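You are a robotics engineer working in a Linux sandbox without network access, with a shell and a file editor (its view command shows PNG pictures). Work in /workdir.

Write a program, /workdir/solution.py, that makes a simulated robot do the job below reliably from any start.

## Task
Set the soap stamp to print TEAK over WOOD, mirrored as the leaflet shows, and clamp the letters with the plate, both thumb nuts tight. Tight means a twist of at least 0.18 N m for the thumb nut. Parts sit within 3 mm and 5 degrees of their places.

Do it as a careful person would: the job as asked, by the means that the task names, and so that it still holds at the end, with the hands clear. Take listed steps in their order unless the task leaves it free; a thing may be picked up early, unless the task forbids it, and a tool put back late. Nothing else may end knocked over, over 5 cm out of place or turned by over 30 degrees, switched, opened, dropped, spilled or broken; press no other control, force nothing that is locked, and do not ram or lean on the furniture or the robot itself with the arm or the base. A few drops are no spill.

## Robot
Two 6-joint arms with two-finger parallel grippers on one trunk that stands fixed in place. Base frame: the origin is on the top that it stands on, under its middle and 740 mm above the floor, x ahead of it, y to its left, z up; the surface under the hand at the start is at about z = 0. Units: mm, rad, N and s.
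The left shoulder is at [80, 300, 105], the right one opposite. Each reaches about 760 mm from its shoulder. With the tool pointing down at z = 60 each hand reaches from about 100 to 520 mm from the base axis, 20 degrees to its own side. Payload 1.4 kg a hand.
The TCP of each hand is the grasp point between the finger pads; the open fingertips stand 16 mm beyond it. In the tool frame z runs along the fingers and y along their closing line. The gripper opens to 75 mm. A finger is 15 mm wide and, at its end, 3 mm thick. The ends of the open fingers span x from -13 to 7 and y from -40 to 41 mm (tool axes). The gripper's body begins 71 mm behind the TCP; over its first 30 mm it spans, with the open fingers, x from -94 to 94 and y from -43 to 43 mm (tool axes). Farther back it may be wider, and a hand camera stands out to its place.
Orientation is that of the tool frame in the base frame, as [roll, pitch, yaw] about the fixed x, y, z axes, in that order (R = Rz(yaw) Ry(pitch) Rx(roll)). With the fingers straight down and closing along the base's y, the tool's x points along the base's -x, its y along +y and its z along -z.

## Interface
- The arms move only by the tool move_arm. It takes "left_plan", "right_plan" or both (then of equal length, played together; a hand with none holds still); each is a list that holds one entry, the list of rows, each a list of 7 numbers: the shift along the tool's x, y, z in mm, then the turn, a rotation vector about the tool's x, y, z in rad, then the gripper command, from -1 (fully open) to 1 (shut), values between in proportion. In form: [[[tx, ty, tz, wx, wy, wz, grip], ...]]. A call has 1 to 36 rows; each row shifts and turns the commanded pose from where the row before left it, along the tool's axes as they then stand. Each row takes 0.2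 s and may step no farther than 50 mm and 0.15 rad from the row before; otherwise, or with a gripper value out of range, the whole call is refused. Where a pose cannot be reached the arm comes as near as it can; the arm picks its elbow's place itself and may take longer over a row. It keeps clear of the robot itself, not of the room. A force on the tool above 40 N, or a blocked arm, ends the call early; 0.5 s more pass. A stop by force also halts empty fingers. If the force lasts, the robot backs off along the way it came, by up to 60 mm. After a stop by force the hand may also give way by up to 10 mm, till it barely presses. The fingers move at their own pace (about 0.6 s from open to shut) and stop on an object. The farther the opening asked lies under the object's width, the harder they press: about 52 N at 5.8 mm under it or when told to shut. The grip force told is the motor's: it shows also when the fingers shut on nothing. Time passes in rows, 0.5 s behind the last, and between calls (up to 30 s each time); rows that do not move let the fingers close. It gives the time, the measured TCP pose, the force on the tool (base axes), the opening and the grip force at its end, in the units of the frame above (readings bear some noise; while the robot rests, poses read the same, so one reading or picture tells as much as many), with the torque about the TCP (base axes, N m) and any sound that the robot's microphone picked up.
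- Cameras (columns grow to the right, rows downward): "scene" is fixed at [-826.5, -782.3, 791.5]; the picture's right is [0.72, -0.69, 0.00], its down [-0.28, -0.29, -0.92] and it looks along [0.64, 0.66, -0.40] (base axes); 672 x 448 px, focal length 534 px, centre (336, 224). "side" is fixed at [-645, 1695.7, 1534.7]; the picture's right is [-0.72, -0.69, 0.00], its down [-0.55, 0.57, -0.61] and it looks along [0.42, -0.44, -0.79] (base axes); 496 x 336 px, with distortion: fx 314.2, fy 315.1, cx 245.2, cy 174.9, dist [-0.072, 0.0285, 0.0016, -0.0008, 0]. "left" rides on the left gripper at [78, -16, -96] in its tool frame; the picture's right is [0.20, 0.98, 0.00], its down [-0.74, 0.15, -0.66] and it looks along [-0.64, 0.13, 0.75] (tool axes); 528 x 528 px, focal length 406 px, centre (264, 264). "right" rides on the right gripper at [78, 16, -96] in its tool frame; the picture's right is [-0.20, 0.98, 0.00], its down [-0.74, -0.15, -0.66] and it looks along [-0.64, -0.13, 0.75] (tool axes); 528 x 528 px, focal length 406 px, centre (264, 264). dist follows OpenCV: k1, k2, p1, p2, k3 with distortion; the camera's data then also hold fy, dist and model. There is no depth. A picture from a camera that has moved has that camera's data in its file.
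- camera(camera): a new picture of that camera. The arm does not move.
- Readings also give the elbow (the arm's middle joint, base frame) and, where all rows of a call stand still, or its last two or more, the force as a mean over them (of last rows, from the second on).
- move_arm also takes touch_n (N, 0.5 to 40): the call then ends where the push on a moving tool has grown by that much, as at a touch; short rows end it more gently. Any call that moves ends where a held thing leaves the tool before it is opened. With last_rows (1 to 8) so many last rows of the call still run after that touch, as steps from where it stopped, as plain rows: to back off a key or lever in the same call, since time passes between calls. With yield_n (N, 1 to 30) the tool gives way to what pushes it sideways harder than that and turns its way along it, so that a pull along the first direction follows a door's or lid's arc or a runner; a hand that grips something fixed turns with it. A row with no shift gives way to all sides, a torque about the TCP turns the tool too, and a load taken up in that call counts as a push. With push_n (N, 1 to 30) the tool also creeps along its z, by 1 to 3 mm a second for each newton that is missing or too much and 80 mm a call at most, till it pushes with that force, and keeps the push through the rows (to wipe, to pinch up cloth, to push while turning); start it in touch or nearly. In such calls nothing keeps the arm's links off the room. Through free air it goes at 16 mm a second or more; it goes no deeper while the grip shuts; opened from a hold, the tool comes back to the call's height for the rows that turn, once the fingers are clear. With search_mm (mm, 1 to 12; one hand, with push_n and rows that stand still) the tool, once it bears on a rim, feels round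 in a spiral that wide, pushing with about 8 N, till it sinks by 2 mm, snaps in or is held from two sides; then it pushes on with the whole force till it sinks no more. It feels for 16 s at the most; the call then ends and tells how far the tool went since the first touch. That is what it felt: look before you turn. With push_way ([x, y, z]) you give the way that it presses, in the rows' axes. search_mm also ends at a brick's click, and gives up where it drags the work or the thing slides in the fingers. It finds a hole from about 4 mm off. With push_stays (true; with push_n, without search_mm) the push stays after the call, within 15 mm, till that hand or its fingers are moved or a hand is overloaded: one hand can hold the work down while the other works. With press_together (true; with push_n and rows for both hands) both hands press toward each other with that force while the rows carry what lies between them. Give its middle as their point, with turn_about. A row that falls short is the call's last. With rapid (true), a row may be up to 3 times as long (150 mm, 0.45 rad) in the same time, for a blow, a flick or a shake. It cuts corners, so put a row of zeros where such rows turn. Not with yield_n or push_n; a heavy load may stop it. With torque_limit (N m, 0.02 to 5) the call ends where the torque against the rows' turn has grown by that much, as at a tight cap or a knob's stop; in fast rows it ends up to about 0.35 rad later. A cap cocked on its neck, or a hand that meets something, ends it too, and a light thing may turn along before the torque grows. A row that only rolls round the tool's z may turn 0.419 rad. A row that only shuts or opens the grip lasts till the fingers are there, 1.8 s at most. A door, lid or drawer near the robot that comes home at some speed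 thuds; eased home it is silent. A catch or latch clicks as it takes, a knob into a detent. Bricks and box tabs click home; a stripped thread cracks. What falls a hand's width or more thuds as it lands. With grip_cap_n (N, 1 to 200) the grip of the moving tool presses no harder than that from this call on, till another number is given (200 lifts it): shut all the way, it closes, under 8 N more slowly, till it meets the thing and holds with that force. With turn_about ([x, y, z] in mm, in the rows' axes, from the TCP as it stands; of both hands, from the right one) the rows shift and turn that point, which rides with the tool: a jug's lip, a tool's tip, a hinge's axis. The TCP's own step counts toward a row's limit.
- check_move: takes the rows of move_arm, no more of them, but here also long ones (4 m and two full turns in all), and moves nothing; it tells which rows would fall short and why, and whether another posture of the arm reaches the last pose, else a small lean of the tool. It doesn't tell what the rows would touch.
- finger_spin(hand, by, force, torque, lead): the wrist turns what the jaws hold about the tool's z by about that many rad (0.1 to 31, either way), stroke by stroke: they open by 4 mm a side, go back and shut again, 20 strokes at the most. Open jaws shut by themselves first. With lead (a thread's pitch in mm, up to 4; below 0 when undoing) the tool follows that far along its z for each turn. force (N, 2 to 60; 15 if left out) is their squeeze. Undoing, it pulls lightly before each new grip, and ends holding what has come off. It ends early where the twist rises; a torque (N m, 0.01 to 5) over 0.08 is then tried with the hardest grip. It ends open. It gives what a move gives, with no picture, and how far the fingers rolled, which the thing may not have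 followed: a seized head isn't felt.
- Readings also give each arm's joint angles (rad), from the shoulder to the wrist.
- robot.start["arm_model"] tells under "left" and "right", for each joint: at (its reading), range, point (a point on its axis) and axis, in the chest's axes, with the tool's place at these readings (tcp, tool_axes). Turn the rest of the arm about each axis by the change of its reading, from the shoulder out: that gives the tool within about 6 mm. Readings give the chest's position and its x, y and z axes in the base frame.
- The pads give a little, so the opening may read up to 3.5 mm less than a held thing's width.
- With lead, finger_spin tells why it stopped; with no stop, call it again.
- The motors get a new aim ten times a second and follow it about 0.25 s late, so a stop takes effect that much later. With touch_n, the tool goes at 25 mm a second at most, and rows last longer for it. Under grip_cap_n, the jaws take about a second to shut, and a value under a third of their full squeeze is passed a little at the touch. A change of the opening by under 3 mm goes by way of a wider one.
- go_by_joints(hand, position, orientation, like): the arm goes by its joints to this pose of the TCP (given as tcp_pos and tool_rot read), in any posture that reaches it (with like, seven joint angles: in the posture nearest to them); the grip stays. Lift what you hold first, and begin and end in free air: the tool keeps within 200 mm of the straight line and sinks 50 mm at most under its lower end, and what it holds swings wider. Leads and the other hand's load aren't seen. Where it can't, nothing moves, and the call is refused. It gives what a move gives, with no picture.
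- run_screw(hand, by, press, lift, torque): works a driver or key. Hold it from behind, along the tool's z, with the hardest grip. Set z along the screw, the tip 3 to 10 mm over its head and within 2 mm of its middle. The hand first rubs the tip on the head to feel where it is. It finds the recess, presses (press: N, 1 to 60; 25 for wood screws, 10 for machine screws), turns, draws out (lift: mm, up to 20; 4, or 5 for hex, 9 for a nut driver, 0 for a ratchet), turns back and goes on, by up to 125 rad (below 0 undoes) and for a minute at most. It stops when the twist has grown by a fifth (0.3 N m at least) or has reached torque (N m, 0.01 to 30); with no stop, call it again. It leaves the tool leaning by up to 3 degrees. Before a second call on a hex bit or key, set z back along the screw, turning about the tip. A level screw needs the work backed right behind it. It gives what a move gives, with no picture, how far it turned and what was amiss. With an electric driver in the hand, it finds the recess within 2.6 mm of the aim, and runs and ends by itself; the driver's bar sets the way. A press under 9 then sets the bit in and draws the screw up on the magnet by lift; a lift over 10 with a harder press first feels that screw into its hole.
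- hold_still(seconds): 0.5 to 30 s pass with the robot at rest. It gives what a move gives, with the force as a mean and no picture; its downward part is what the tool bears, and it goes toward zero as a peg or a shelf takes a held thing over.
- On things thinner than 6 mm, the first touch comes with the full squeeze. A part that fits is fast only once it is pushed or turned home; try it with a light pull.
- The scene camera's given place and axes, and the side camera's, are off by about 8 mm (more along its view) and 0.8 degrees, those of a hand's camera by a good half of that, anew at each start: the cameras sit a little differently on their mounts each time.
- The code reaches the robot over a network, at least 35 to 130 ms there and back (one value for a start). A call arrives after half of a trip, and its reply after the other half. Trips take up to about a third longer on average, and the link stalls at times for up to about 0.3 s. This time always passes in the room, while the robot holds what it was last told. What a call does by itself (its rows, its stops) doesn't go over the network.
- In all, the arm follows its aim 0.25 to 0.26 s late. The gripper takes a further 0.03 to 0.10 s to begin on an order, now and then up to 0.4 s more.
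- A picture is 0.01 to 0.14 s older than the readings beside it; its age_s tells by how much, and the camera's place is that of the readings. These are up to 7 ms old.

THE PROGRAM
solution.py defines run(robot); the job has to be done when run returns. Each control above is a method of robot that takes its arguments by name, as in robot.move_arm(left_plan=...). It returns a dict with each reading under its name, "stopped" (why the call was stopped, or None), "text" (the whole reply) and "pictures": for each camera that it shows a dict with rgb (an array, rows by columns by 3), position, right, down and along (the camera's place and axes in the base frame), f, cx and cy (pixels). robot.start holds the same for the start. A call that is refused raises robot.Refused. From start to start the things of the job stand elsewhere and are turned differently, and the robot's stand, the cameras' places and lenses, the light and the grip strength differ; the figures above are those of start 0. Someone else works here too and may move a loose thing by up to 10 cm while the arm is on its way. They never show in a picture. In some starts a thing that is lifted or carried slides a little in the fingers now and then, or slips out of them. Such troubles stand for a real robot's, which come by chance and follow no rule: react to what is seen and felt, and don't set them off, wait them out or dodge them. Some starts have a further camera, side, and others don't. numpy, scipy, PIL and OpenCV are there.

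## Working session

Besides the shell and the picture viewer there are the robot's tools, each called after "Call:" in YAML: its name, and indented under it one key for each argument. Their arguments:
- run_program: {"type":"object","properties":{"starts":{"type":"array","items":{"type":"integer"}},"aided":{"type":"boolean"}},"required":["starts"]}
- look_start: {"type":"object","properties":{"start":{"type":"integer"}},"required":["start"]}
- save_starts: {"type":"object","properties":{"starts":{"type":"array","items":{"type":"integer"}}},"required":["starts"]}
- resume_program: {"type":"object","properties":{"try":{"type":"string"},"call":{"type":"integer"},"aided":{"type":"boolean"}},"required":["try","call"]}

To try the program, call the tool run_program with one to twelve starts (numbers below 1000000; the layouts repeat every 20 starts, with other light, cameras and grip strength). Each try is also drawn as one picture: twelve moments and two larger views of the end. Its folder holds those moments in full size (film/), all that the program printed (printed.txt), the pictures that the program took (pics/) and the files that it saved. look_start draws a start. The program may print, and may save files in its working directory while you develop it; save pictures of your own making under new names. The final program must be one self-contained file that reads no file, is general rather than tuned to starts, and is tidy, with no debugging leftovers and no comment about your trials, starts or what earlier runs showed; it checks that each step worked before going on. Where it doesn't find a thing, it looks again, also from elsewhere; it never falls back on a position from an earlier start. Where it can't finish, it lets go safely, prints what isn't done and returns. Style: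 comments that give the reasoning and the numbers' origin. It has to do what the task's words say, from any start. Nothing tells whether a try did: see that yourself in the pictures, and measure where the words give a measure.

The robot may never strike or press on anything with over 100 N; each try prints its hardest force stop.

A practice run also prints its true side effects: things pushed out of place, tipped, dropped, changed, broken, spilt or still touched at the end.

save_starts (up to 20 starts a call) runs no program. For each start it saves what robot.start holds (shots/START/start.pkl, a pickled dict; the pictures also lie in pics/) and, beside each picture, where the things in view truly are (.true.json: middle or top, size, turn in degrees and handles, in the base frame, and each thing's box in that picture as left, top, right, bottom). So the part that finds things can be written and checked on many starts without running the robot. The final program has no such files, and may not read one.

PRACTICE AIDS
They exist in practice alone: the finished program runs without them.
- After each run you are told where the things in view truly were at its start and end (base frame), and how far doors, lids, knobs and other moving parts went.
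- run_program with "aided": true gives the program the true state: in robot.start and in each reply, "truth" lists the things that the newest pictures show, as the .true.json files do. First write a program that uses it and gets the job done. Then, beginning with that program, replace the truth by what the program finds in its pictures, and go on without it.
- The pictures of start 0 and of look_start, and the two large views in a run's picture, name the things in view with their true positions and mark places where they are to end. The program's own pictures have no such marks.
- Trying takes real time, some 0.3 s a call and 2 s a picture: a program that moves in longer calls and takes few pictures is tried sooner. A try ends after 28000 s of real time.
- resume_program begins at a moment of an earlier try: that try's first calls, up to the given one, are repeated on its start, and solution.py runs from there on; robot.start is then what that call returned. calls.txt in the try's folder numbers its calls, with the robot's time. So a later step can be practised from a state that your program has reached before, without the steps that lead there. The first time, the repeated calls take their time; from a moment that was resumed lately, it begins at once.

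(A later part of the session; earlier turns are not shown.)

```bash
cd /workdir && cat src/f_bench.py
```

```text
# ----------------------------------------------------------------------------------------------
# What is known to lie on the bench
# ----------------------------------------------------------------------------------------------

def plain_to_see(rays):
    """Whether a part would be found along these rays to the camera: it is near enough, not seen
    too flat, and not from straight above, where it mirrors the lamp."""
    distance = np.linalg.norm(rays, axis=-1)
    return (distance < 370) & (np.cos(56 * DEG) * distance < rays[..., 2]) & (rays[..., 2] < np.cos(14 * DEG) * distance)


def hand_points(opening):
    """Points all over the hand (tool frame), each with the room that it needs in a fourth column.

    The room grows away from the fingertips, since the hand's tilt is only known to 2 degrees or so.
    """
    points = []
    sections = FINGER_SECTIONS[::-1]
    for z in (16, 13, 9, 5, 0, -6, -13, -21, -32, -45, -58):
        far, near, thick = (np.interp(z, sections[:, 0], sections[:, i]) for i in (1, 2, 3))
        points += [(x, sign * (opening / 2 + outwards), z, (16 - z) / 30) for sign in (-1, 1)
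                   for x in np.linspace(far, near, 4 if z > -10 else 5) for outwards in (0, thick)]
    points += [(x, y, -71, 4) for x in np.linspace(-94, 94, 13) for y in np.linspace(-43, 43, 6)]
    points += [(x, y, z, 6) for x in (-94, -47, 0, 47, 98) for y in (-43, 0, 43) for z in (-101, -135)]
    points += [(*-WRIST_TO_TCP, 85)]        # the wrist, whose motor stands out
    return np.array(points)


def placed(tool, points):
    return np.c_[apply(tool, points[:, :3]), points[:, 3]]


def clearance(points):
    """Room between such points and the table."""
    return (points[:, 2] - points[:, 3]).min()


class Thing:
    """A block, a nut or the plate."""

    def __init__(self, shape, frame):
        self.shape, self.frame, self.worth = shape, frame, 0.0
        self.votes = np.zeros((len(LETTERS), 4))        # for each letter at each quarter turn of the frame
        self.in_place = False       # put where it is to end
        self.looks = []             # poses of the tool from which it was looked at closely
        self.bad_grips = []         # arms and poses of the tool with which it could not be taken

    @property
    def middle(self):
        return apply(self.frame, self.shape.middle)

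    @property
    def upright(self):
        return self.frame[2, 2] > 0.97

    @property
    def letter(self):
        return LETTERS[self.votes.max(1).argmax()] if self.votes.any() else None

    @property
    def symmetric(self):
        return self.letter in ("O", "N", "I")

    @property
    def lead(self):
        """By how much its letter, this way round, leads all other readings."""
        rivals = self.votes.copy()
        rivals[self.votes.max(1).argmax(), ::2 if self.symmetric else 4] = 0
        return self.votes.max() - rivals.max()

    @property
    def known(self):
        """A lying block shows its letter at such a slant that it may well be misread."""
        return self.shape is not BLOCK or self.upright and self.lead > SURE

    def absorb(self, sighting, newest_counts=False):
        """Takes over what a picture shows, where that is better than what was known."""
        count = {BLOCK: 4 if sighting.frame[2, 2] > 0.9 else 2, NUT: 12, PLATE: 2}[self.shape]
        twins = [spun(sighting.frame, 2 * np.pi * i / count) for i in range(count)]
        steps = int(np.argmin([norm(difference(self.frame, twin)[3:]) for twin in twins]))
        alike = norm(difference(self.frame, twins[steps])[3:]) < 0.5
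        if newest_counts or sighting.worth > 0.9 * self.worth and (alike or sighting.merit > 0.6):
            self.frame, self.worth = twins[steps], sighting.worth
            self.votes *= alike
        elif not alike:
            return
        if self.shape is BLOCK:
            # Older votes fade, so that good views can overrule them.
            self.votes *= 1 - 0.1 * min(sighting.votes.max(), 2)
            self.votes += np.roll(sighting.votes, -steps * 4 // count, 1)
            best = self.votes[self.votes.max(1).argmax()]
            quarter = int((best[:2] + best[2:] if self.symmetric else best).argmax())
            self.frame, self.votes = spun(self.frame, quarter * np.pi / 2), np.roll(self.votes, -quarter, 1)


class Bench:
    """The fixtures, placed by the holder's frame, and the loose things among them."""

    def __init__(self):
        self.holder, self.things = None, []
        # Boxes, as frame and half sizes, and how far they are padded. The robot refuses to bring a
        # hand within 70 mm of the axis of an arm's base.
        self.fixtures = [(pose(), (56, 56, 100), 0), (pose(-75 * X), (45, 35, 600), 0)]      # the mast
        self.fixtures += [(pose(base * (1, 1, 0)), (0, 0, 100), 76) for base in BASE.values()]
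        # The places to search: all within the arms' reach.
        self.cells = np.array([(x, y, 20.0) for x in range(80, 720, 30) for y in range(-540, 541, 30)
                               if np.hypot(x - 60, abs(y) - 300) < 680])
        self.wanting = np.ones(len(self.cells), int)        # in how many more pictures each is to be seen
        self.last_loss = np.array([350.0, 0, 0])            # a search spreads from here

    def search_anew(self, around=None):
        room = self.obstacles(fixtures_only=True)
        self.wanting = np.array([int(room(np.r_[cell + 20 * Z, 0][None]) > 8) for cell in self.cells])
        if around is not None:
            # What is lost mostly lies close by, but may be hidden or washed out in any one picture.
            self.last_loss = around
            self.wanting[np.linalg.norm((self.cells - around)[:, :2], axis=1) < 130] *= 2
        for thing in self.things:
            thing.looks = thing.looks[-1:]

    def set_holder(self, frame):
        self.holder = frame
        self.leaflet = frame @ pose((0, LEAFLET_Y, -HOLDER_TOP), turn(-LEAFLET_LEAN * X))
        length, depth, height = HOLDER_SIZE
        slope = LEAFLET_HEIGHT / np.cos(LEAFLET_LEAN)
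        boxes = [((0, BOARD_Y, -HOLDER_TOP), (BOARD_SIZE[0] / 2, BOARD_SIZE[1] / 2, BOARD_TOP)),
                 (-height * Z, (length / 2, depth / 2, height)),
                 (-height * Z, (length / 2 + 12, 22, 7)), (-height * Z, (52, depth / 2 + 12, 7)),      # its stops
                 ((0, LEAFLET_Y + 100, -HOLDER_TOP), (LEAFLET_WIDTH / 2, 100, 4)),     # the leaflet's foot
                 ((0, LEAFLET_Y + 140, 0), (130, 60, 120)),                            # and its prop
                 ((0, WALL_Y + 100, 0), (2000, 100, 2000))]
        for side in (-1, 1):
            boxes += [(side * STUD_X * X, (3, 3, STUD_TOP)), ((side * RESTS_X, RESTS_Y, -HOLDER_TOP), (6, 46, RESTS_TOP))]
        self.fixtures[4:] = [(frame @ pose(middle), half, 0) for middle, half in boxes]
        self.fixtures += [(self.leaflet @ pose((0, 4, slope / 2)), (LEAFLET_WIDTH / 2, 4, slope / 2), 6)]

    @property
    def on_rests(self):
        return self.holder @ pose((0, RESTS_Y, RESTS_TOP - HOLDER_TOP))

    def ground_at(self, point):
        """Height of what a thing would rest on there."""
        for plate in self.all(PLATE):
            if (np.abs(apply(inverse(plate.frame), point)[:2]) < PLATE.corners.max(0)[:2] - 4).all():
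                return plate.frame[2, 3] + PLATE_SIZE[2]
        x, y, _ = apply(inverse(self.holder), point)
        if abs(x) < HOLDER_SIZE[0] / 2 - 4 and abs(y) < HOLDER_SIZE[1] / 2 - 4:
            return HOLDER_TOP
        return BOARD_TOP if self.inside_board(point) > 0 else 0.0

    def at_rest(self, thing, eye):
        """The thing's frame, brought down to the ground along the line of sight if it is near it."""
        gap = apply(thing.frame, thing.shape.corners)[:, 2].min() - self.ground_at(thing.middle)
        ray = unit(thing.middle - eye)
        return shifted(thing.frame, ray * gap / max(-ray[2], 0.5)) if abs(gap) < 4.5 else thing.frame

    def inside_board(self, point):
        return (np.array(BOARD_SIZE) / 2 - np.abs(apply(inverse(self.holder), point)[:2] - (0, BOARD_Y))).min()

    def all(self, shape):
        return [thing for thing in self.things if thing.shape is shape]

    def loose(self, shape):
        return [thing for thing in self.all(shape) if not thing.in_place]

    def obstacles(self, ignoring=None, fixtures_only=False):
        """Returns a function that gives the least room left round points of four columns."""
        boxes = list(self.fixtures)
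        for thing in self.things:
            if thing is not ignoring and not fixtures_only:
                solids = thing.shape.solids if thing.shape is BLOCK else [thing.shape.corners]
                boxes += [(thing.frame @ pose((s.max(0) + s.min(0)) / 2), np.ptp(s, axis=0) / 2, 0.3) for s in solids]
        frames, halves, paddings = (np.array(column, float) for column in zip(*boxes))
        into = np.linalg.inv(frames)[:, :3]

        def room(points):
            middle = points[:, :3].mean(0)
            extent = np.linalg.norm(points[:, :3] - middle, axis=1).max() + points[:, 3].max() + 30
            near = (np.abs(into[..., :3] @ middle + into[..., 3]) - halves).max(1) - paddings < extent
            beyond = np.abs(into[near, :, :3] @ points[:, :3].T + into[near, :, 3:]) - halves[near, :, None]
            distance = np.linalg.norm(np.maximum(beyond, 0), axis=1) + np.minimum(beyond.max(1), 0) - paddings[near, None]
            return (np.minimum(distance.min(0, initial=np.inf), points[:, 2]) - points[:, 3]).min()

        return room

    def behind_leaflet(self, eye, points):
        eye, points = apply(inverse(self.leaflet), eye), apply(inverse(self.leaflet), np.atleast_2d(points))
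        crossing = eye + (points - eye) * eye[1] / np.minimum(eye[1] - points[:, 1:2], -1e-6)
        return (points[:, 1] > -5) & (np.abs(crossing[:, 0]) < LEAFLET_WIDTH / 2 + 15)

    def take_in(self, shot, view, target=None):
        """Brings the things up to date with a picture. Returns whether it shows the target."""
        shown = self.update(shot, view, BLOCK, target) + self.update(shot, view, NUT, target)
        if target in self.loose(PLATE) or not self.all(PLATE):
            shown += self.update_plate(shot, view)
        self.wanting -= (shot.look_up(shot.well_inside(view & (glare(shot.rgb) < 0.5)), shot.pixel_of(self.cells))
                         & ~self.behind_leaflet(shot.camera[:3, 3], self.cells)
                         & plain_to_see(shot.camera[:3, 3] - self.cells))
        return target in shown

    def update_plate(self, shot, view):
        view = view & (shot.cover([(shot.seen_from_here(thing.frame), BLOCK) for thing in self.all(BLOCK)], 3) == 0)
        sighting = find_plate(shot, view, [plate.frame for plate in self.all(PLATE)])
        if sighting is None:
            return []
        if not self.all(PLATE):
            self.things.append(Thing(PLATE, sighting.frame))
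        self.all(PLATE)[0].absorb(sighting, True)
        return self.all(PLATE)

    def sightings(self, shot, view, shape, target):
        """The loose blocks, or nuts, in a picture, best first. The target is first sought where it was."""
        eye, taken = shot.camera[:3, 3], [thing for thing in self.all(shape) if thing.in_place]
        expected = [sight(shot, shape, self.at_rest(target, eye), view)] if target in self.loose(shape) else []
        expected = [sighting for sighting in expected if sighting.share > 0.55 and sighting.in_view > 0.5]
        taken += [sighting for sighting in expected if sighting.share > 0.75]
        rest = view & (shot.cover([(shot.seen_from_here(one.frame), shape) for one in taken], 13) == 0)
        others = [sighting for sighting in find_parts(shot, shape, rest, self.ground_at)
                  if not self.behind_leaflet(eye, sighting.middle)[0]
                  and all(norm(one.middle - sighting.middle) > 15 for one in taken)]
        for sighting in expected:
            rivals = [other for other in others if norm(other.middle - sighting.middle) < 15]
            if all(rival.share < sighting.share + 0.12 for rival in rivals):
                return [sighting] + sorted(set(others) - set(rivals), key=lambda other: -other.worth)
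        return sorted(others, key=lambda other: -other.worth)

    def update(self, shot, view, shape, target):
        """Matches the blocks, or the nuts, in a picture to the known ones. Returns those that it shows well."""
        unseen, shown = self.loose(shape), []
        for sighting in self.sightings(shot, view, shape, target):
            thing = min(unseen, key=lambda one: norm(one.middle - sighting.middle), default=None)
            # Errors of the camera's pose grow with the distance; so did those of the earlier sighting.
            if thing is None or norm(thing.middle - sighting.middle) > 14 + 0.04 * sighting.distance:
                crowded = any(norm(one.middle - sighting.middle) < 16 for one in self.all(shape))
                if sighting.merit < 0.6 or sighting.in_view < 0.6 or crowded:
                    continue
                thing = Thing(shape, sighting.frame)
                self.things.append(thing)
            else:
                unseen.remove(thing)
            shown += [thing] * (sighting.share > 0.55)
            thing.absorb(sighting, thing is target and thing in shown)
        self.forget_missing(shot, view, unseen)
        return shown

    def forget_missing(self, shot, view, things):
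        """Drops things whose place is in plain view and shows nothing of their colour."""
        for thing in things:
            frame = shot.seen_from_here(thing.frame)
            place = view & (shot.paint(shot.blank(), frame, thing.shape.solids) > 0)
            whole = shot.look_up(view, shot.project(frame, thing.shape.edges[:, :3])).mean() > 0.85
            if whole and place.any() and norm(frame[:3, 3]) < 340:
                if (evidence_of(shot, thing.shape.colour, view)[place] > -0.1).mean() < 0.1:
                    self.things.remove(thing)
                    if thing.known or thing.looks:
                        self.search_anew(thing.middle)

    def free_spots(self, thing):
        """Frames in which a thing can be set down: flat and empty, on the board or close beside it."""
        if thing.shape is PLATE:
            return np.array([self.on_rests, spun(self.on_rests, np.pi)])
        room = self.obstacles(thing)
        spots = [np.r_[cell[:2], self.ground_at(cell)] for cell in self.cells[self.cells[:, 0] < 480]
                 if abs(self.inside_board(cell)) > 24 and self.inside_board(cell) > -90]
        ring = np.c_[np.vstack([(0, 0), polygon(0, 0, 16, 6), polygon(0, 0, 32, 14)]), np.full(21, 6), np.zeros(21)]
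        return np.array([lying_flat(*spot, yaw * DEG) for spot in spots
                         if spot[2] <= BOARD_TOP and room(ring + np.r_[spot, 0]) > 2.5 for yaw in range(0, 360, 15)])
```

```bash
cd /workdir && cat src/h_plan.py
```

```text
# ----------------------------------------------------------------------------------------------
# Choosing grips, places to change the grip, and points of view
# ----------------------------------------------------------------------------------------------

STRAIGHT = 18.0                         # mm that the hand comes straight along its fingers
STEEP = np.cos(66 * DEG)                # in a flatter grip than this, no part can be stood up


class Grips:
    """The ways to hold a shape: poses of the tool in its frame, and how much each is disliked."""

    def __init__(self, shape, width, yaws, pitches, places):
        """The places are those of the pads' middle, as (aside, height); the first is the best."""
        self.corners, self.width, self.opening = shape.corners, width, width + 13
        pitches = sorted({sign * pitch for sign in (-1, 1) for pitch in pitches})
        choices = list(itertools.product(yaws, pitches, places))
        self.places_each = len(places)
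        self.dislike = np.array([abs(pitch) / 40 + np.abs(np.subtract(place, places[0])) @ (0.1, 0.2)
                                 for _, pitch, place in choices])
        self.poses = np.array([lying_flat(0, 0, height, yaw * DEG) @ pose(aside * X, turn(pitch * DEG * Y) @ DOWN)
                               @ pose(-PAD) for yaw, pitch, (aside, height) in choices])
        # Where there is no room otherwise, the fingers come less wide, or askew: a light part turns
        # into line as they close.
        tips = (0, -15, 15, -25, 25)
        skews = sorted(itertools.product(tips, tips, (0, -22, 22)), key=norm)[1:]
        self.approaches = [(pose(), self.opening), (pose(), width + 7)]
        self.approaches += [(turn_about(places[0][1] * Z, np.array(skew) * DEG), width + 16) for skew in skews]

    def leaning(self, grip):
        """The tool's pose, over a spot, that sets the part upright on it.

        Tilted by over 40 degrees the hand's body would meet the ground. So the part may be let go
        on an edge of its sole, leaning by up to 0.7 of the angle at which it would topple.
        """
        axis = unit(np.cross(grip[:3, 2], -Z))
        sole = self.corners[self.corners[:, 2] < 1]
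        toppling = np.arctan2((sole @ np.cross(axis, Z)).max(), self.corners[:, 2].max() / 2)
        lean = turn(axis * np.clip(np.arccos(np.clip(-grip[2, 2], -1, 1)) - 38 * DEG, 0, 0.7 * toppling))
        return pose(-(self.corners @ lean[2]).min() * Z, lean) @ grip


# The tips go 12 mm down a block, 9 mm down a nut's wheel, across two of its flats, and 2.5 mm past
# the plate's underside, unless it lies on the board.
GRIPS = {BLOCK: Grips(BLOCK, BODY, range(0, 360, 90), (0, 8, 16, 24, 34, 44, 50, 56, 62, 72, 84, 96, 110),
                      [(aside, 25) for aside in (0, -3, 3, -5.5, 5.5)] + [(aside, 17) for aside in (0, -4, 4)]),
         NUT: Grips(NUT, NUT_WIDTH, range(15, 360, 30), (0, 8, 16, 28, 40, 52), [(1.5, 12)]),
         PLATE: Grips(PLATE, PLATE_SIZE[1], (0, 180), (0, 8, 16), [(0, 2.5), (-8, 2.5), (8, 2.5), (0, 6.5)])}

# How a thing is to be taken; direct tells whether that grip can bring it to its goal.
Plan = collections.namedtuple("Plan", "arm grip skew opening direct")


def strain(arm, tools, ways):
    """Cost of coming near the joints' limits at these poses, or on the way in; infinite beyond them.

    Each of the ways makes the poses on the way from the poses at its end.
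    """
    margin = np.min([arm.margin(tools)] + [arm.margin(way(tools)) for way in ways], axis=0)
    return np.where((margin > SAFE_MARGIN) & arm.keeps_off_robot(tools), 8 * np.maximum(0.2 - margin, 0), np.inf)


def drawn_back(tools):
    return tools @ pose(-STRAIGHT * Z)


def moved_by(offset):
    return lambda tools: pose(offset) @ tools


def crowding(room, points, tool, ways, needed=1.2):
    """Cost of the hand's coming near other things at this pose or on the way in."""
    least = np.inf
    for there in [tool] + [way(tool) for way in ways]:
        least = min(least, room(placed(there, points)))
        if least < needed:
            return np.inf
    return 0.4 * max(0, 5 - least)


class Goal:
    """Where a part is to end: frames that are as good as one another, and the way in to them."""

    def __init__(self, frames, ways, opening, steepest, camera_side=np.zeros(3)):
        self.frames, self.ways, self.opening, self.steepest = frames, ways, opening, steepest
        self.camera_side = camera_side      # where the hand's camera should stand, seen from the part

    def costs(self, arm, room, grips):
        """For each of these grips, the cost of the best frame and which one that is."""
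        points = hand_points(self.opening)
        tools = np.array(self.frames)[:, None] @ grips
        costs = strain(arm, tools, self.ways) + np.where(-grips[:, 2, 2] > np.cos(self.steepest), 0, np.inf)
        costs += 0.7 * (norm(self.camera_side) - tools[..., :3, 0] @ self.camera_side)
        best = costs.argmin(0)
        costs = costs.min(0)
        for i in np.flatnonzero(np.isfinite(costs)):
            costs[i] += crowding(room, points, tools[best[i], i], self.ways)
        return costs, best


class Planner:
    """Plans one carry of a thing: to its goal, or to a spot from which that is nearer."""

    CHANGE = 3.0        # the cost of setting a thing down and taking it anew

    def __init__(self, arms, bench, thing, goal):
        self.arms, self.bench, self.thing, self.goal = arms, bench, thing, goal
        self.grips, self.room = GRIPS[thing.shape], bench.obstacles(thing)
        self.points = hand_points(self.grips.opening)
        self.finals = {arm: goal.costs(arm, self.room, self.grips.poses)[0] + self.grips.dislike for arm in arms}

    def pick_costs(self, arm, frame, opening):
        tools, points = frame @ self.grips.poses, hand_points(opening)
        costs = strain(arm, tools, [drawn_back]) + 0.5 * (1 + tools[:, 2, 2]) + np.where(tools[:, 2, 2] < -0.5, 0, np.inf)
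        for i in np.flatnonzero(np.isfinite(costs)):
            costs[i] += crowding(self.room, points, tools[i], [drawn_back])
        for side, bad in self.thing.bad_grips:
            alike = np.einsum("nij,ij->n", tools[:, :3, :3], bad[:3, :3]) > 2.9
            costs += 2.5 * alike * (side == arm.side and norm(bad[:3, 3] - frame[:3, 3]) < 50)
        return costs

    def choose_grip(self):
        """A plan, or None where no hand can take the thing."""
        for skew, opening in self.grips.approaches:
            picks = {arm: self.pick_costs(arm, self.thing.frame @ skew, opening) for arm in self.arms}
            arm = min(self.arms, key=lambda one: (picks[one] + self.finals[one]).min())
            totals = picks[arm] + self.finals[arm]
            if totals.min() > self.CHANGE:
                holds = [hold for one in self.arms for hold in self.holds(one, picks[one] + self.grips.dislike, 30)]
                cost, hold, _ = self.choose_spot(holds)
                if cost + self.CHANGE < totals.min():
                    return Plan(*hold[:2], skew, opening, False)
            if np.isfinite(totals.min()):
                return Plan(arm, self.grips.poses[totals.argmin()], skew, opening, True)
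        return None

    def holds(self, arm, costs, count):
        """So many holds of least cost, as (arm, grip, cost), each with another turn of the tool."""
        best = costs.reshape(-1, self.grips.places_each).argmin(1) + np.arange(0, len(costs), self.grips.places_each)
        return [(arm, self.grips.poses[i], costs[i]) for i in sorted(best, key=costs.item)[:count] if costs[i] < np.inf]

    @staticmethod
    def onward(frames, holds):
        """For a thing at each of these frames, the cost of the best of these holds and the tool's pose in it."""
        if not holds:
            return np.full(len(frames), np.inf), frames
        costs = np.array([strain(arm, frames @ grip, [drawn_back]) + cost for arm, grip, cost in holds])
        return costs.min(0), frames @ np.array([grip for _, grip, _ in holds])[costs.argmin(0)]

    def choose_spot(self, holds):
        """The least cost of setting the thing down from one of these holds, that hold, and the tool's pose."""
        best = np.inf, None, None
        if not holds:
            return best
        spots = self.bench.free_spots(self.thing)
        costs, next_tools = self.onward(spots, [hold for arm in self.arms for hold in self.holds(arm, self.finals[arm], 6)])
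        # Where the goal can't be reached from a spot, a spot near one from which it can is the next best.
        good = np.unique(spots[np.isfinite(costs), :3, 3], axis=0)
        remote = np.linalg.norm(spots[:, None, :3, 3] - good, axis=-1).min(1, initial=900) / 50
        endings = [(self.grips.leaning(hold[1]), hold, np.minimum(costs, 3 * self.CHANGE + remote), costs, next_tools)
                   for hold in holds if hold[1][2, 2] < -STEEP]
        if not self.thing.upright:
            # It may also be laid down again as it lay, turned so that a slanting grip can stand it up.
            lying = pose(rotation=self.thing.shape.levelled(self.thing.frame)[:3, :3])
            lying[2, 3] = -(self.grips.corners @ lying[2, :3]).min()
            slanting = [0 if grip[2, 2] < -STEEP and clearance(placed(lying @ grip, self.points)) > 2.5 else np.inf
                        for grip in self.grips.poses] + self.grips.dislike
            costs, next_tools = self.onward(spots @ lying, [hold for arm in self.arms for hold in self.holds(arm, slanting, 4)])
            endings += [(lying @ hold[1], hold, costs + 5 * self.CHANGE + remote, costs, next_tools) for hold in holds]
        detour = np.linalg.norm(spots[:, :3, 3] - self.goal.frames[0][:3, 3], axis=1) / 400
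        ways = [drawn_back, moved_by(15 * Z)]
        totals = np.array([cost + strain(arm, spots @ over_spot, ways) + rest + detour
                           for over_spot, (arm, _, cost), rest, _, _ in endings])
        # Crowding is slow to work out and only adds to the cost, so the cheapest are tried first.
        for flat in np.argsort(totals, axis=None)[:4000]:
            if totals.flat[flat] >= best[0]:
                break
            (over_spot, hold, _, costs, next_tools), i = endings[flat // len(spots)], flat % len(spots)
            total = totals.flat[flat] + crowding(self.room, self.points, spots[i] @ over_spot, ways)
            if total + costs[i] < np.inf:
                total += crowding(self.room, self.points, next_tools[i], [drawn_back])
            if total < best[0]:
                best = total, hold, spots[i] @ over_spot
        return best


# Poses of the tool that have the origin in view, a little under the fingertips in the picture.
VIEWS = {side: np.array([
    pose(rotation=turn(yaw * DEG * Z) @ turn(-tilt * DEG * Y) @ turn(lean * DEG * X) @ DOWN)
    @ pose(-MOUNT[side][:3, 3] - distance * np.array([-np.sin(24 * DEG), 0, np.cos(24 * DEG)]))
    for yaw in range(0, 360, 15) for tilt in (-30, -15, 0, 15, 30, 45) for lean in (-20, 0, 20)
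    for distance in (200, 235, 280, 340)]) for side in HANDED}


def choose_view(arms, bench, point, earlier, slants, normal=Z, searching=False):
    """An arm and a pose for a look at a point: close, unlike the earlier poses, and within a range
    of degrees from the normal. Seen from straight above, a flat face may mirror the lamp.

    In a search it is rather the pose that shows most of what has not been searched.
    """
    options = []
    for arm in arms:
        tools = pose(point) @ VIEWS[arm.side]
        cameras = tools @ inverse(arm.hand)
        rays = cameras[:, :3, 3] - point
        slant = np.degrees(np.arccos(np.clip(unit(rays) @ normal, -1, 1)))
        costs = (strain(arm, tools, []) + np.abs(slant - np.clip(slant, *slants)) / 8
                 + 0.25 * np.abs(arm.joints_for(tools) - arm.joints).max(1)
                 + np.where(tools[:, 2, 3] > TRAVEL_HEIGHT + 18, 0, np.inf))
        costs += -3 * newly_seen(arm, bench, cameras) if searching else np.linalg.norm(rays, axis=1) / 100
        for other in earlier:
            costs += 3 * np.exp(2.5 * (np.einsum("nij,ij->n", tools[:, :3, :3], other[:3, :3]) - 3)
                                - ((tools - other)[:, :3, 3] ** 2).sum(1) / 200 ** 2)
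        options += [(costs[i], arm, tools[i]) for i in np.argsort(costs)[:150] if np.isfinite(costs[i])]
    room, points = bench.obstacles(), hand_points(FULL_OPENING)
    for _, arm, tool in sorted(options, key=lambda option: option[0]):
        if (room(placed(tool, points)) > 15
                and not bench.behind_leaflet((tool @ inverse(arm.hand))[:3, 3], point)[0]):
            return arm, tool
    return None, None


def newly_seen(arm, bench, cameras):
    """For each pose of the camera, how many unsearched cells it shows, as a share of the most."""
    rays = cameras[:, None, :3, 3] - bench.cells[bench.wanting > 0]
    shot = arm.open_shot
    pixels = shot.project(np.eye(4), np.einsum("nci,nij->ncj", -rays, cameras[:, :3, :3]).reshape(-1, 3))
    shown = shot.look_up(shot.well_inside(shot.open_view()), pixels).reshape(rays.shape[:2])
    counts = (shown & plain_to_see(rays)).sum(1)
    return counts / max(counts.max(), 1)
```

```bash
cd /workdir && cat src/i_job.py
```

```text
# ----------------------------------------------------------------------------------------------
# Getting to know the bench, and taking and carrying things
# ----------------------------------------------------------------------------------------------

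class Failure(Exception):
    """The job can't be finished."""


class Worker:
    """Both arms with their cameras: what every step of the job has in common."""

    def __init__(self, robot):
        self.robot, self.bench = robot, Bench()
        self.arms = [Arm(robot, side, self.bench) for side in ("right", "left")]
        self.holder_views = []      # arm, joint readings and fit of each calibration picture
        self.search_poses = []

    def go(self, arm, tool):
        for other in self.arms:
            if other is not arm:
                other.park()
        arm.travel(tool)

    # Calibration

    def survey(self):
        """Looks round from near the arms' bases, as the leaflet and the wall may stand anywhere farther out."""
        shots = []
        for arm in self.arms:
            own = [arm.shoot()]
            for place in ((25, 240, 160), (50, 240, 160), (75, 240, 160), (65, 130, 140), (35, 130, 140), (5, 130, 140)):
                arm.travel(arm.facing(*place))
                own.append(arm.shoot())
            arm.hand, arm.open_shot = fit_fingers(own).frame, own[0]
            for shot in own:
                arm.place_camera(shot)
            # The fingers are of a neutral dark grey.
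            fingers = cv2.erode(own[0].finger_mask(), np.ones((9, 9), np.uint8)) > 0
            arm.white = np.median([shot.raw[fingers].mean(0) for shot in own], axis=0)
            for shot in own:
                shot.balance(arm.white)
            shots += [(arm, shot) for shot in own]
        score, holder = search_flat([shot for _, shot in shots], HOLDER, HOLDER_TOP, (350, 0), 350)[0]
        if score < 0.4:
            raise Failure("the holder is not to be seen")
        # The stamp faces the one who sets it.
        self.bench.set_holder(holder if holder[:2, 1] @ holder[:2, 3] > 0 else holder @ pose(rotation=turn(np.pi * Z)))
        for arm in self.arms[::-1]:
            shots += [(arm, shot) for shot in self.view_holder(arm)]
        self.bench.things.append(Thing(PLATE, self.bench.on_rests))
        self.bench.search_anew()
        for arm, shot in shots:
            arm.place_camera(shot)
            self.bench.take_in(shot, shot.open_view())
        dbg("survey", self)  #DBG

    def view_holder(self, arm):
        """Calibrates an arm on pictures of the holder from five unlike poses."""
        shots, poses, good = [], [], 0
        while good < 5 and len(poses) < 12:
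            if self.face(self.bench.holder[:3, 3], poses, (15, 45), arms=[arm]) is None:
                continue
            shot = arm.shoot()
            shots.append(shot)
            guess = self.bench.holder
            if good < 2:
                guess = search_flat([shot], HOLDER, HOLDER_TOP, guess[:2, 3], 60)[0][1]
                guess = guess @ pose(rotation=turn(np.pi * Z * (guess[:3, 1] @ self.bench.holder[:3, 1] < 0)))
            fit = fit_shape(shot, HOLDER, shot.seen_from_here(guess), weights(10, 10, 15, 0.06, 0.06, 0.07), 25, restarts=12)
            dbg("fit", "calib", shot, HOLDER, fit)  #DBG
            if fit.share > 0.75 and fit.matched > 80:
                good += 1
                self.holder_views.append((arm, shot.joints, fit))
                self.calibrate()
        if good < 2:
            raise Failure(f"the {arm.side} hand's camera does not make out the holder")
        return shots

    def calibrate(self):
        """Finds the joints' offsets and the holder's place that agree best with all its pictures."""
        spreads, usual = np.tile(ERROR_SPREADS, 2), np.tile(USUAL_ERRORS, 2)
        # Beside the fit's own error there is the play of the joints: 0.4 mm and 0.002 rad.
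        play = np.diag(np.square([0.4] * 3 + [0.002] * 3))
        roots = [np.linalg.cholesky(np.linalg.inv(np.linalg.inv(fit.information + 1e-6 * np.eye(6)) + play)).T
                 for _, _, fit in self.holder_views]

        def misses(values):
            holder = lying_flat(*values[-3:-1], HOLDER_TOP, values[-1])
            errors = dict(zip(self.arms, values[:-3].reshape(2, -1)))
            return np.concatenate([(values[:-3] - usual) / spreads] + [
                root @ difference(fit.frame, arm.hand @ inverse(arm.tool_at(joints, errors[arm])) @ holder)
                for root, (arm, joints, fit) in zip(roots, self.holder_views)])

        start = np.r_[self.arms[0].errors, self.arms[1].errors, self.bench.holder[:2, 3], yaw_of(self.bench.holder)]
        values = least_squares(misses, start, loss="soft_l1", f_scale=2, x_scale=np.r_[spreads, 10, 10, 0.04], max_nfev=25).x
        for arm, errors in zip(self.arms, values[:-3].reshape(2, -1)):
            arm.errors = errors
        self.bench.set_holder(lying_flat(*values[-3:-1], HOLDER_TOP, values[-1]))
        dbg("calib", self, misses(values))  #DBG

    # Looking

    def look(self, arm, target=None):
        """Takes a picture and brings the bench up to date. Returns whether it shows the target."""
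        shot = arm.shoot()
        return self.bench.take_in(shot, self.view_past_load(arm, shot), target)

    @staticmethod
    def view_past_load(arm, shot):
        if arm.held is None:
            return shot.open_view()
        return shot.open_view([(shot.hand @ inverse(arm.grip), arm.held.shape)], 13)

    def face(self, point, earlier, slants, arms=None, **wishes):
        """Brings an open hand's camera before a point, and returns that arm, if any gets there.

        The pose is unlike the earlier ones, and is added to them.
        """
        for _ in range(3):
            arm, tool = choose_view(arms or self.arms, self.bench, point, earlier, slants, **wishes)
            if arm is None:
                break
            earlier.append(tool)
            try:
                self.go(arm, tool)
            except Setback:
                continue
            if arm.width < FULL_OPENING - 5:
                arm.set_opening(FULL_OPENING)
            return arm
        earlier.append(np.eye(4))
        return None

    def look_at(self, thing):
        """Its face tells which part it is; how it lies is better seen from above."""
        normal = Z if thing.looks else unit(thing.frame[:3, 2] + 0.3 * Z)
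        arm = self.face(thing.middle, thing.looks, (20, 32), normal=normal)
        return arm is not None and self.look(arm, thing)

    def search_further(self):
        """Looks at the nearest part of the bench that has not been searched. Returns whether there is any."""
        bench = self.bench
        cells, wanted = bench.cells[bench.wanting > 0], bench.wanting.copy()
        if len(cells):
            point = cells[np.linalg.norm(cells - bench.last_loss, axis=1).argmin()]
            arm = self.face(point, self.search_poses, (20, 45), searching=True)
            # A part is at least as large as a cell, and the next search covers what this one skips.
            near = np.linalg.norm(bench.cells - point, axis=1) < (35 if arm else 70)
            if arm is not None:
                self.look(arm)
            bench.wanting -= near & (bench.wanting == wanted)
        return len(cells) > 0

    def seek(self, shape, letter=None):
        """A loose thing of that shape and letter. Reads doubtful letters, then searches the bench."""
        for _ in range(2):
            while True:
                things = self.bench.loose(shape)
                fitting = [thing for thing in things if thing.known and thing.letter == letter]
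                if fitting:
                    # One that has fallen on the holder is in the way there.
                    return max(fitting, key=lambda thing: (self.bench.ground_at(thing.middle) > BOARD_TOP,
                                                           -len(thing.bad_grips), thing.upright, thing.worth))
                doubtful = sorted((thing for thing in things if not thing.known), reverse=True,
                                  key=lambda thing: (thing.letter == letter, -len(thing.looks), thing.worth))
                unread = [thing for thing in doubtful if len(thing.looks) < 2 + thing.upright]
                # A lying block is stood up to be read; one that seems to bear another letter only at the last.
                lying = [thing for thing in doubtful if not thing.upright and thing.worth > 0.0015]
                likely = [thing for thing in lying if thing.letter == letter or thing.lead < 2 * SURE]
                if unread:
                    self.look_at(unread[0])
                elif likely:
                    return likely[0]
                elif not self.search_further():
                    break
            if lying:
                return lying[0]
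            self.bench.search_anew(self.bench.last_loss)
        raise Failure("the next part is not to be found")

    # Taking and setting down

    def plan_for(self, thing, goal):
        plan = Planner(self.arms, self.bench, thing, goal).choose_grip()
        dbg("plan", thing, plan)  #DBG
        if plan is None:
            self.look_at(thing)
            raise Setback("no hand can take it")
        return plan

    def take(self, thing, plan, letter=None):
        """Closes in on a thing, looking anew at each stage since it may be moved meanwhile, and lifts it."""
        arm, grip, opening = plan.arm, plan.skew @ plan.grip, plan.opening
        planned = thing.frame
        # Drawn back along its fingers, the hand has the thing in view however it is tilted.
        room, points = self.bench.obstacles(), hand_points(FULL_OPENING)
        lookouts = [planned @ grip @ pose(-back * Z) for back in (65, 50, 35)]
        lookouts = [tool for tool in lookouts if arm.margin(tool) > SAFE_MARGIN and crowding(room, points, tool, []) < 1]
        try:
            self.go(arm, (lookouts + [planned @ grip @ pose(-STRAIGHT * Z)])[0])
        except Setback:
            thing.bad_grips.append((arm.side, planned @ grip))
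            raise
        for stage in range(4):
            if not self.look(arm, thing):
                thing.worth = 0.0
                if thing in self.bench.things:
                    thing.bad_grips.append((arm.side, planned @ grip))
                    if not self.look_at(thing) and len(thing.bad_grips) > 2 and thing in self.bench.things:
                        self.bench.things.remove(thing)
                raise Setback("it is not where it was")
            change = difference(planned, thing.frame)
            dbg("take", thing, change)  #DBG
            if norm(change[:3]) > 25 or norm(change[3:]) > 0.3 or thing.known and thing.letter != letter:
                raise Setback("it lies otherwise than it seemed to")
            ready = drawn_back(thing.frame @ grip)
            if stage and norm(difference(arm.tool, ready)[:3]) < 5:
                break
            arm.order_opening(opening)
            arm.travel(ready, opening)
        goal = thing.frame @ grip
        if not np.isfinite(crowding(self.bench.obstacles(thing), hand_points(opening), goal, [], 0)):
            raise Setback("there is no room for the fingers")
        arm.glide(goal @ pose(-12 * Z), goal, pace=5)
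        miss = difference(arm.tool, goal)
        if norm(miss[:3]) < 4:
            arm.set_opening(0)
        dbg("grip", arm, miss)  #DBG
        if not arm.closed_on(GRIPS[thing.shape].width):
            thing.bad_grips.append((arm.side, goal))
            self.let_go(arm, opening + 4)
            raise Setback("the fingers did not close on it")
        arm.held = thing
        arm.grip = arm.first_grip = inverse(thing.frame @ plan.skew) @ arm.tool
        self.bench.things.remove(thing)
        arm.lift(12)
        self.check_hold(arm, arm.shoot())

    def measure_hold(self, arm, shot, loose=1):
        """Measures how the thing lies in the fingers, where it may slide by about loose mm. Returns whether it is seen."""
        shape = arm.held.shape
        guess = shot.hand @ inverse(arm.grip)
        # Its like would be taken for a part of it, and the letters stand out of the plate's windows.
        view = shot.open_view([(shot.seen_from_here(thing.frame), thing.shape)
                               for thing in self.bench.things if thing.shape in (shape, BLOCK)])
        # The pads fix it along their closing line and against turning about any other line.
        to_tool = np.kron(np.eye(2), arm.grip[:3, :3].T)
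        trust = to_tool.T @ weights(1.5 * loose, 1.0, 1.0 * loose, 0.02, 0.03 * loose, 0.02) @ to_tool
        fit = fit_shape(shot, shape, guess, trust, 8 * loose, view, restarts=3 * loose)
        dbg("fit", "hold", shot, shape, fit, guess)  #DBG
        seen = (fit.share > 0.4 or fit.matched > 50) and not arm.dropped
        if seen:
            arm.grip = inverse(fit.frame) @ shot.hand
        return seen

    def check_hold(self, arm, shot):
        if not (self.measure_hold(arm, shot) or self.measure_hold(arm, shot, 5)):
            raise Setback("the thing is not seen in the fingers")

    def let_go(self, arm, opening):
        """Opens the fingers where they are and draws them back."""
        if arm.held is not None:
            arm.held.frame, arm.held.worth = arm.load, 0.002
            self.bench.things.append(arm.held)
            arm.held = None
        arm.set_opening(opening)
        back = drawn_back(arm.tool)
        arm.glide(back if arm.margin(back) > 0 else shifted(arm.tool, 10 * Z))

    def set_down(self, arm, goal):
        """Sets what the hand holds on a free spot, chosen with the next grip in mind."""
        thing = arm.held
        for _ in range(4):
            planner = Planner(self.arms, self.bench, thing, goal)
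            tool = planner.choose_spot([(arm, arm.grip, 0.0)])[2]
            if tool is None:
                break
            ground = apply(tool @ inverse(arm.grip), thing.shape.corners)[:, 2].min()
            self.go(arm, shifted(tool, 15 * Z))
            shot = arm.shoot()
            grip = arm.grip
            self.check_hold(arm, shot)
            self.bench.take_in(shot, self.view_past_load(arm, shot))
            free = crowding(self.bench.obstacles(), arm.outline(planner.grips.opening), shifted(tool, 8 * Z), [], 0)
            if norm(difference(grip, arm.grip)[3:]) < 0.1 and np.isfinite(free):
                # The arm gives about 0.6 mm for each newton, so it needs no stop on the force.
                corners = apply(tool @ inverse(arm.grip), thing.shape.corners)
                tool = shifted(tool, (ground - 4 - corners[:, 2].min()) * Z)
                arm.glide(shifted(tool, 12 * Z), tool, pace=3, pressing=True)
                dbg("down", arm, tool)  #DBG
                arm.glide(shifted(arm.tool, -0.5 * Z), pace=4, pressing=True)
                self.let_go(arm, planner.grips.opening + 4)
                if thing.frame[2, 2] > 0.9:     # from an edge of its sole it drops upright
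                    thing.frame = lying_flat(*thing.frame[:2, 3], ground, yaw_of(thing.frame))
                thing.looks, thing.bad_grips = [], []
                return
        raise Failure("there is no free spot to set a part down")

    def fetch(self, shape, goal, letter=None):
        """Returns an arm that holds such a thing in a grip that can bring it to the goal."""
        for _ in range(5):
            thing = self.seek(shape, letter)
            plan = self.plan_for(thing, goal)
            self.take(thing, plan, letter)
            if plan.direct and thing.known:
                return plan.arm
            self.set_down(plan.arm, goal)
        raise Setback("it does not come to lie well in the hand")

    def persist(self, step, goal, *arguments):
        """Tries a step till it works. After a setback the hands are emptied, so that it can begin anew."""
        for _ in range(8):
            try:
                for arm in self.arms:
                    self.empty(arm, goal)
                return step(goal, *arguments)
            except Setback as setback:
                trouble = setback
                dbg("note", "SETBACK", setback)  #DBG
        raise Failure(trouble)

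    def empty(self, arm, goal):
        if arm.dropped:
            arm.held = None
            self.bench.search_anew(arm.tool[:3, 3])
        if arm.held is not None:
            self.set_down(arm, goal)

    def withdraw(self):
        """Lets go of anything still held, low over what is under it, and brings the hands clear."""
        for arm in self.arms:
            with contextlib.suppress(Setback):
                if arm.held is not None and not arm.dropped:
                    lowest = apply(arm.load, arm.held.shape.corners)[:, 2].min()
                    lower = shifted(arm.tool, (self.bench.ground_at(arm.tool[:3, 3]) - lowest - 2) * Z)
                    arm.send(arm.rows_through([forward(arm.side, arm.joints_for(lower))], 5), touch_n=6)
                    self.let_go(arm, arm.width + 12)
            try:
                arm.park()
            except Setback:
                arm.held = None
                arm.lift(60)
```

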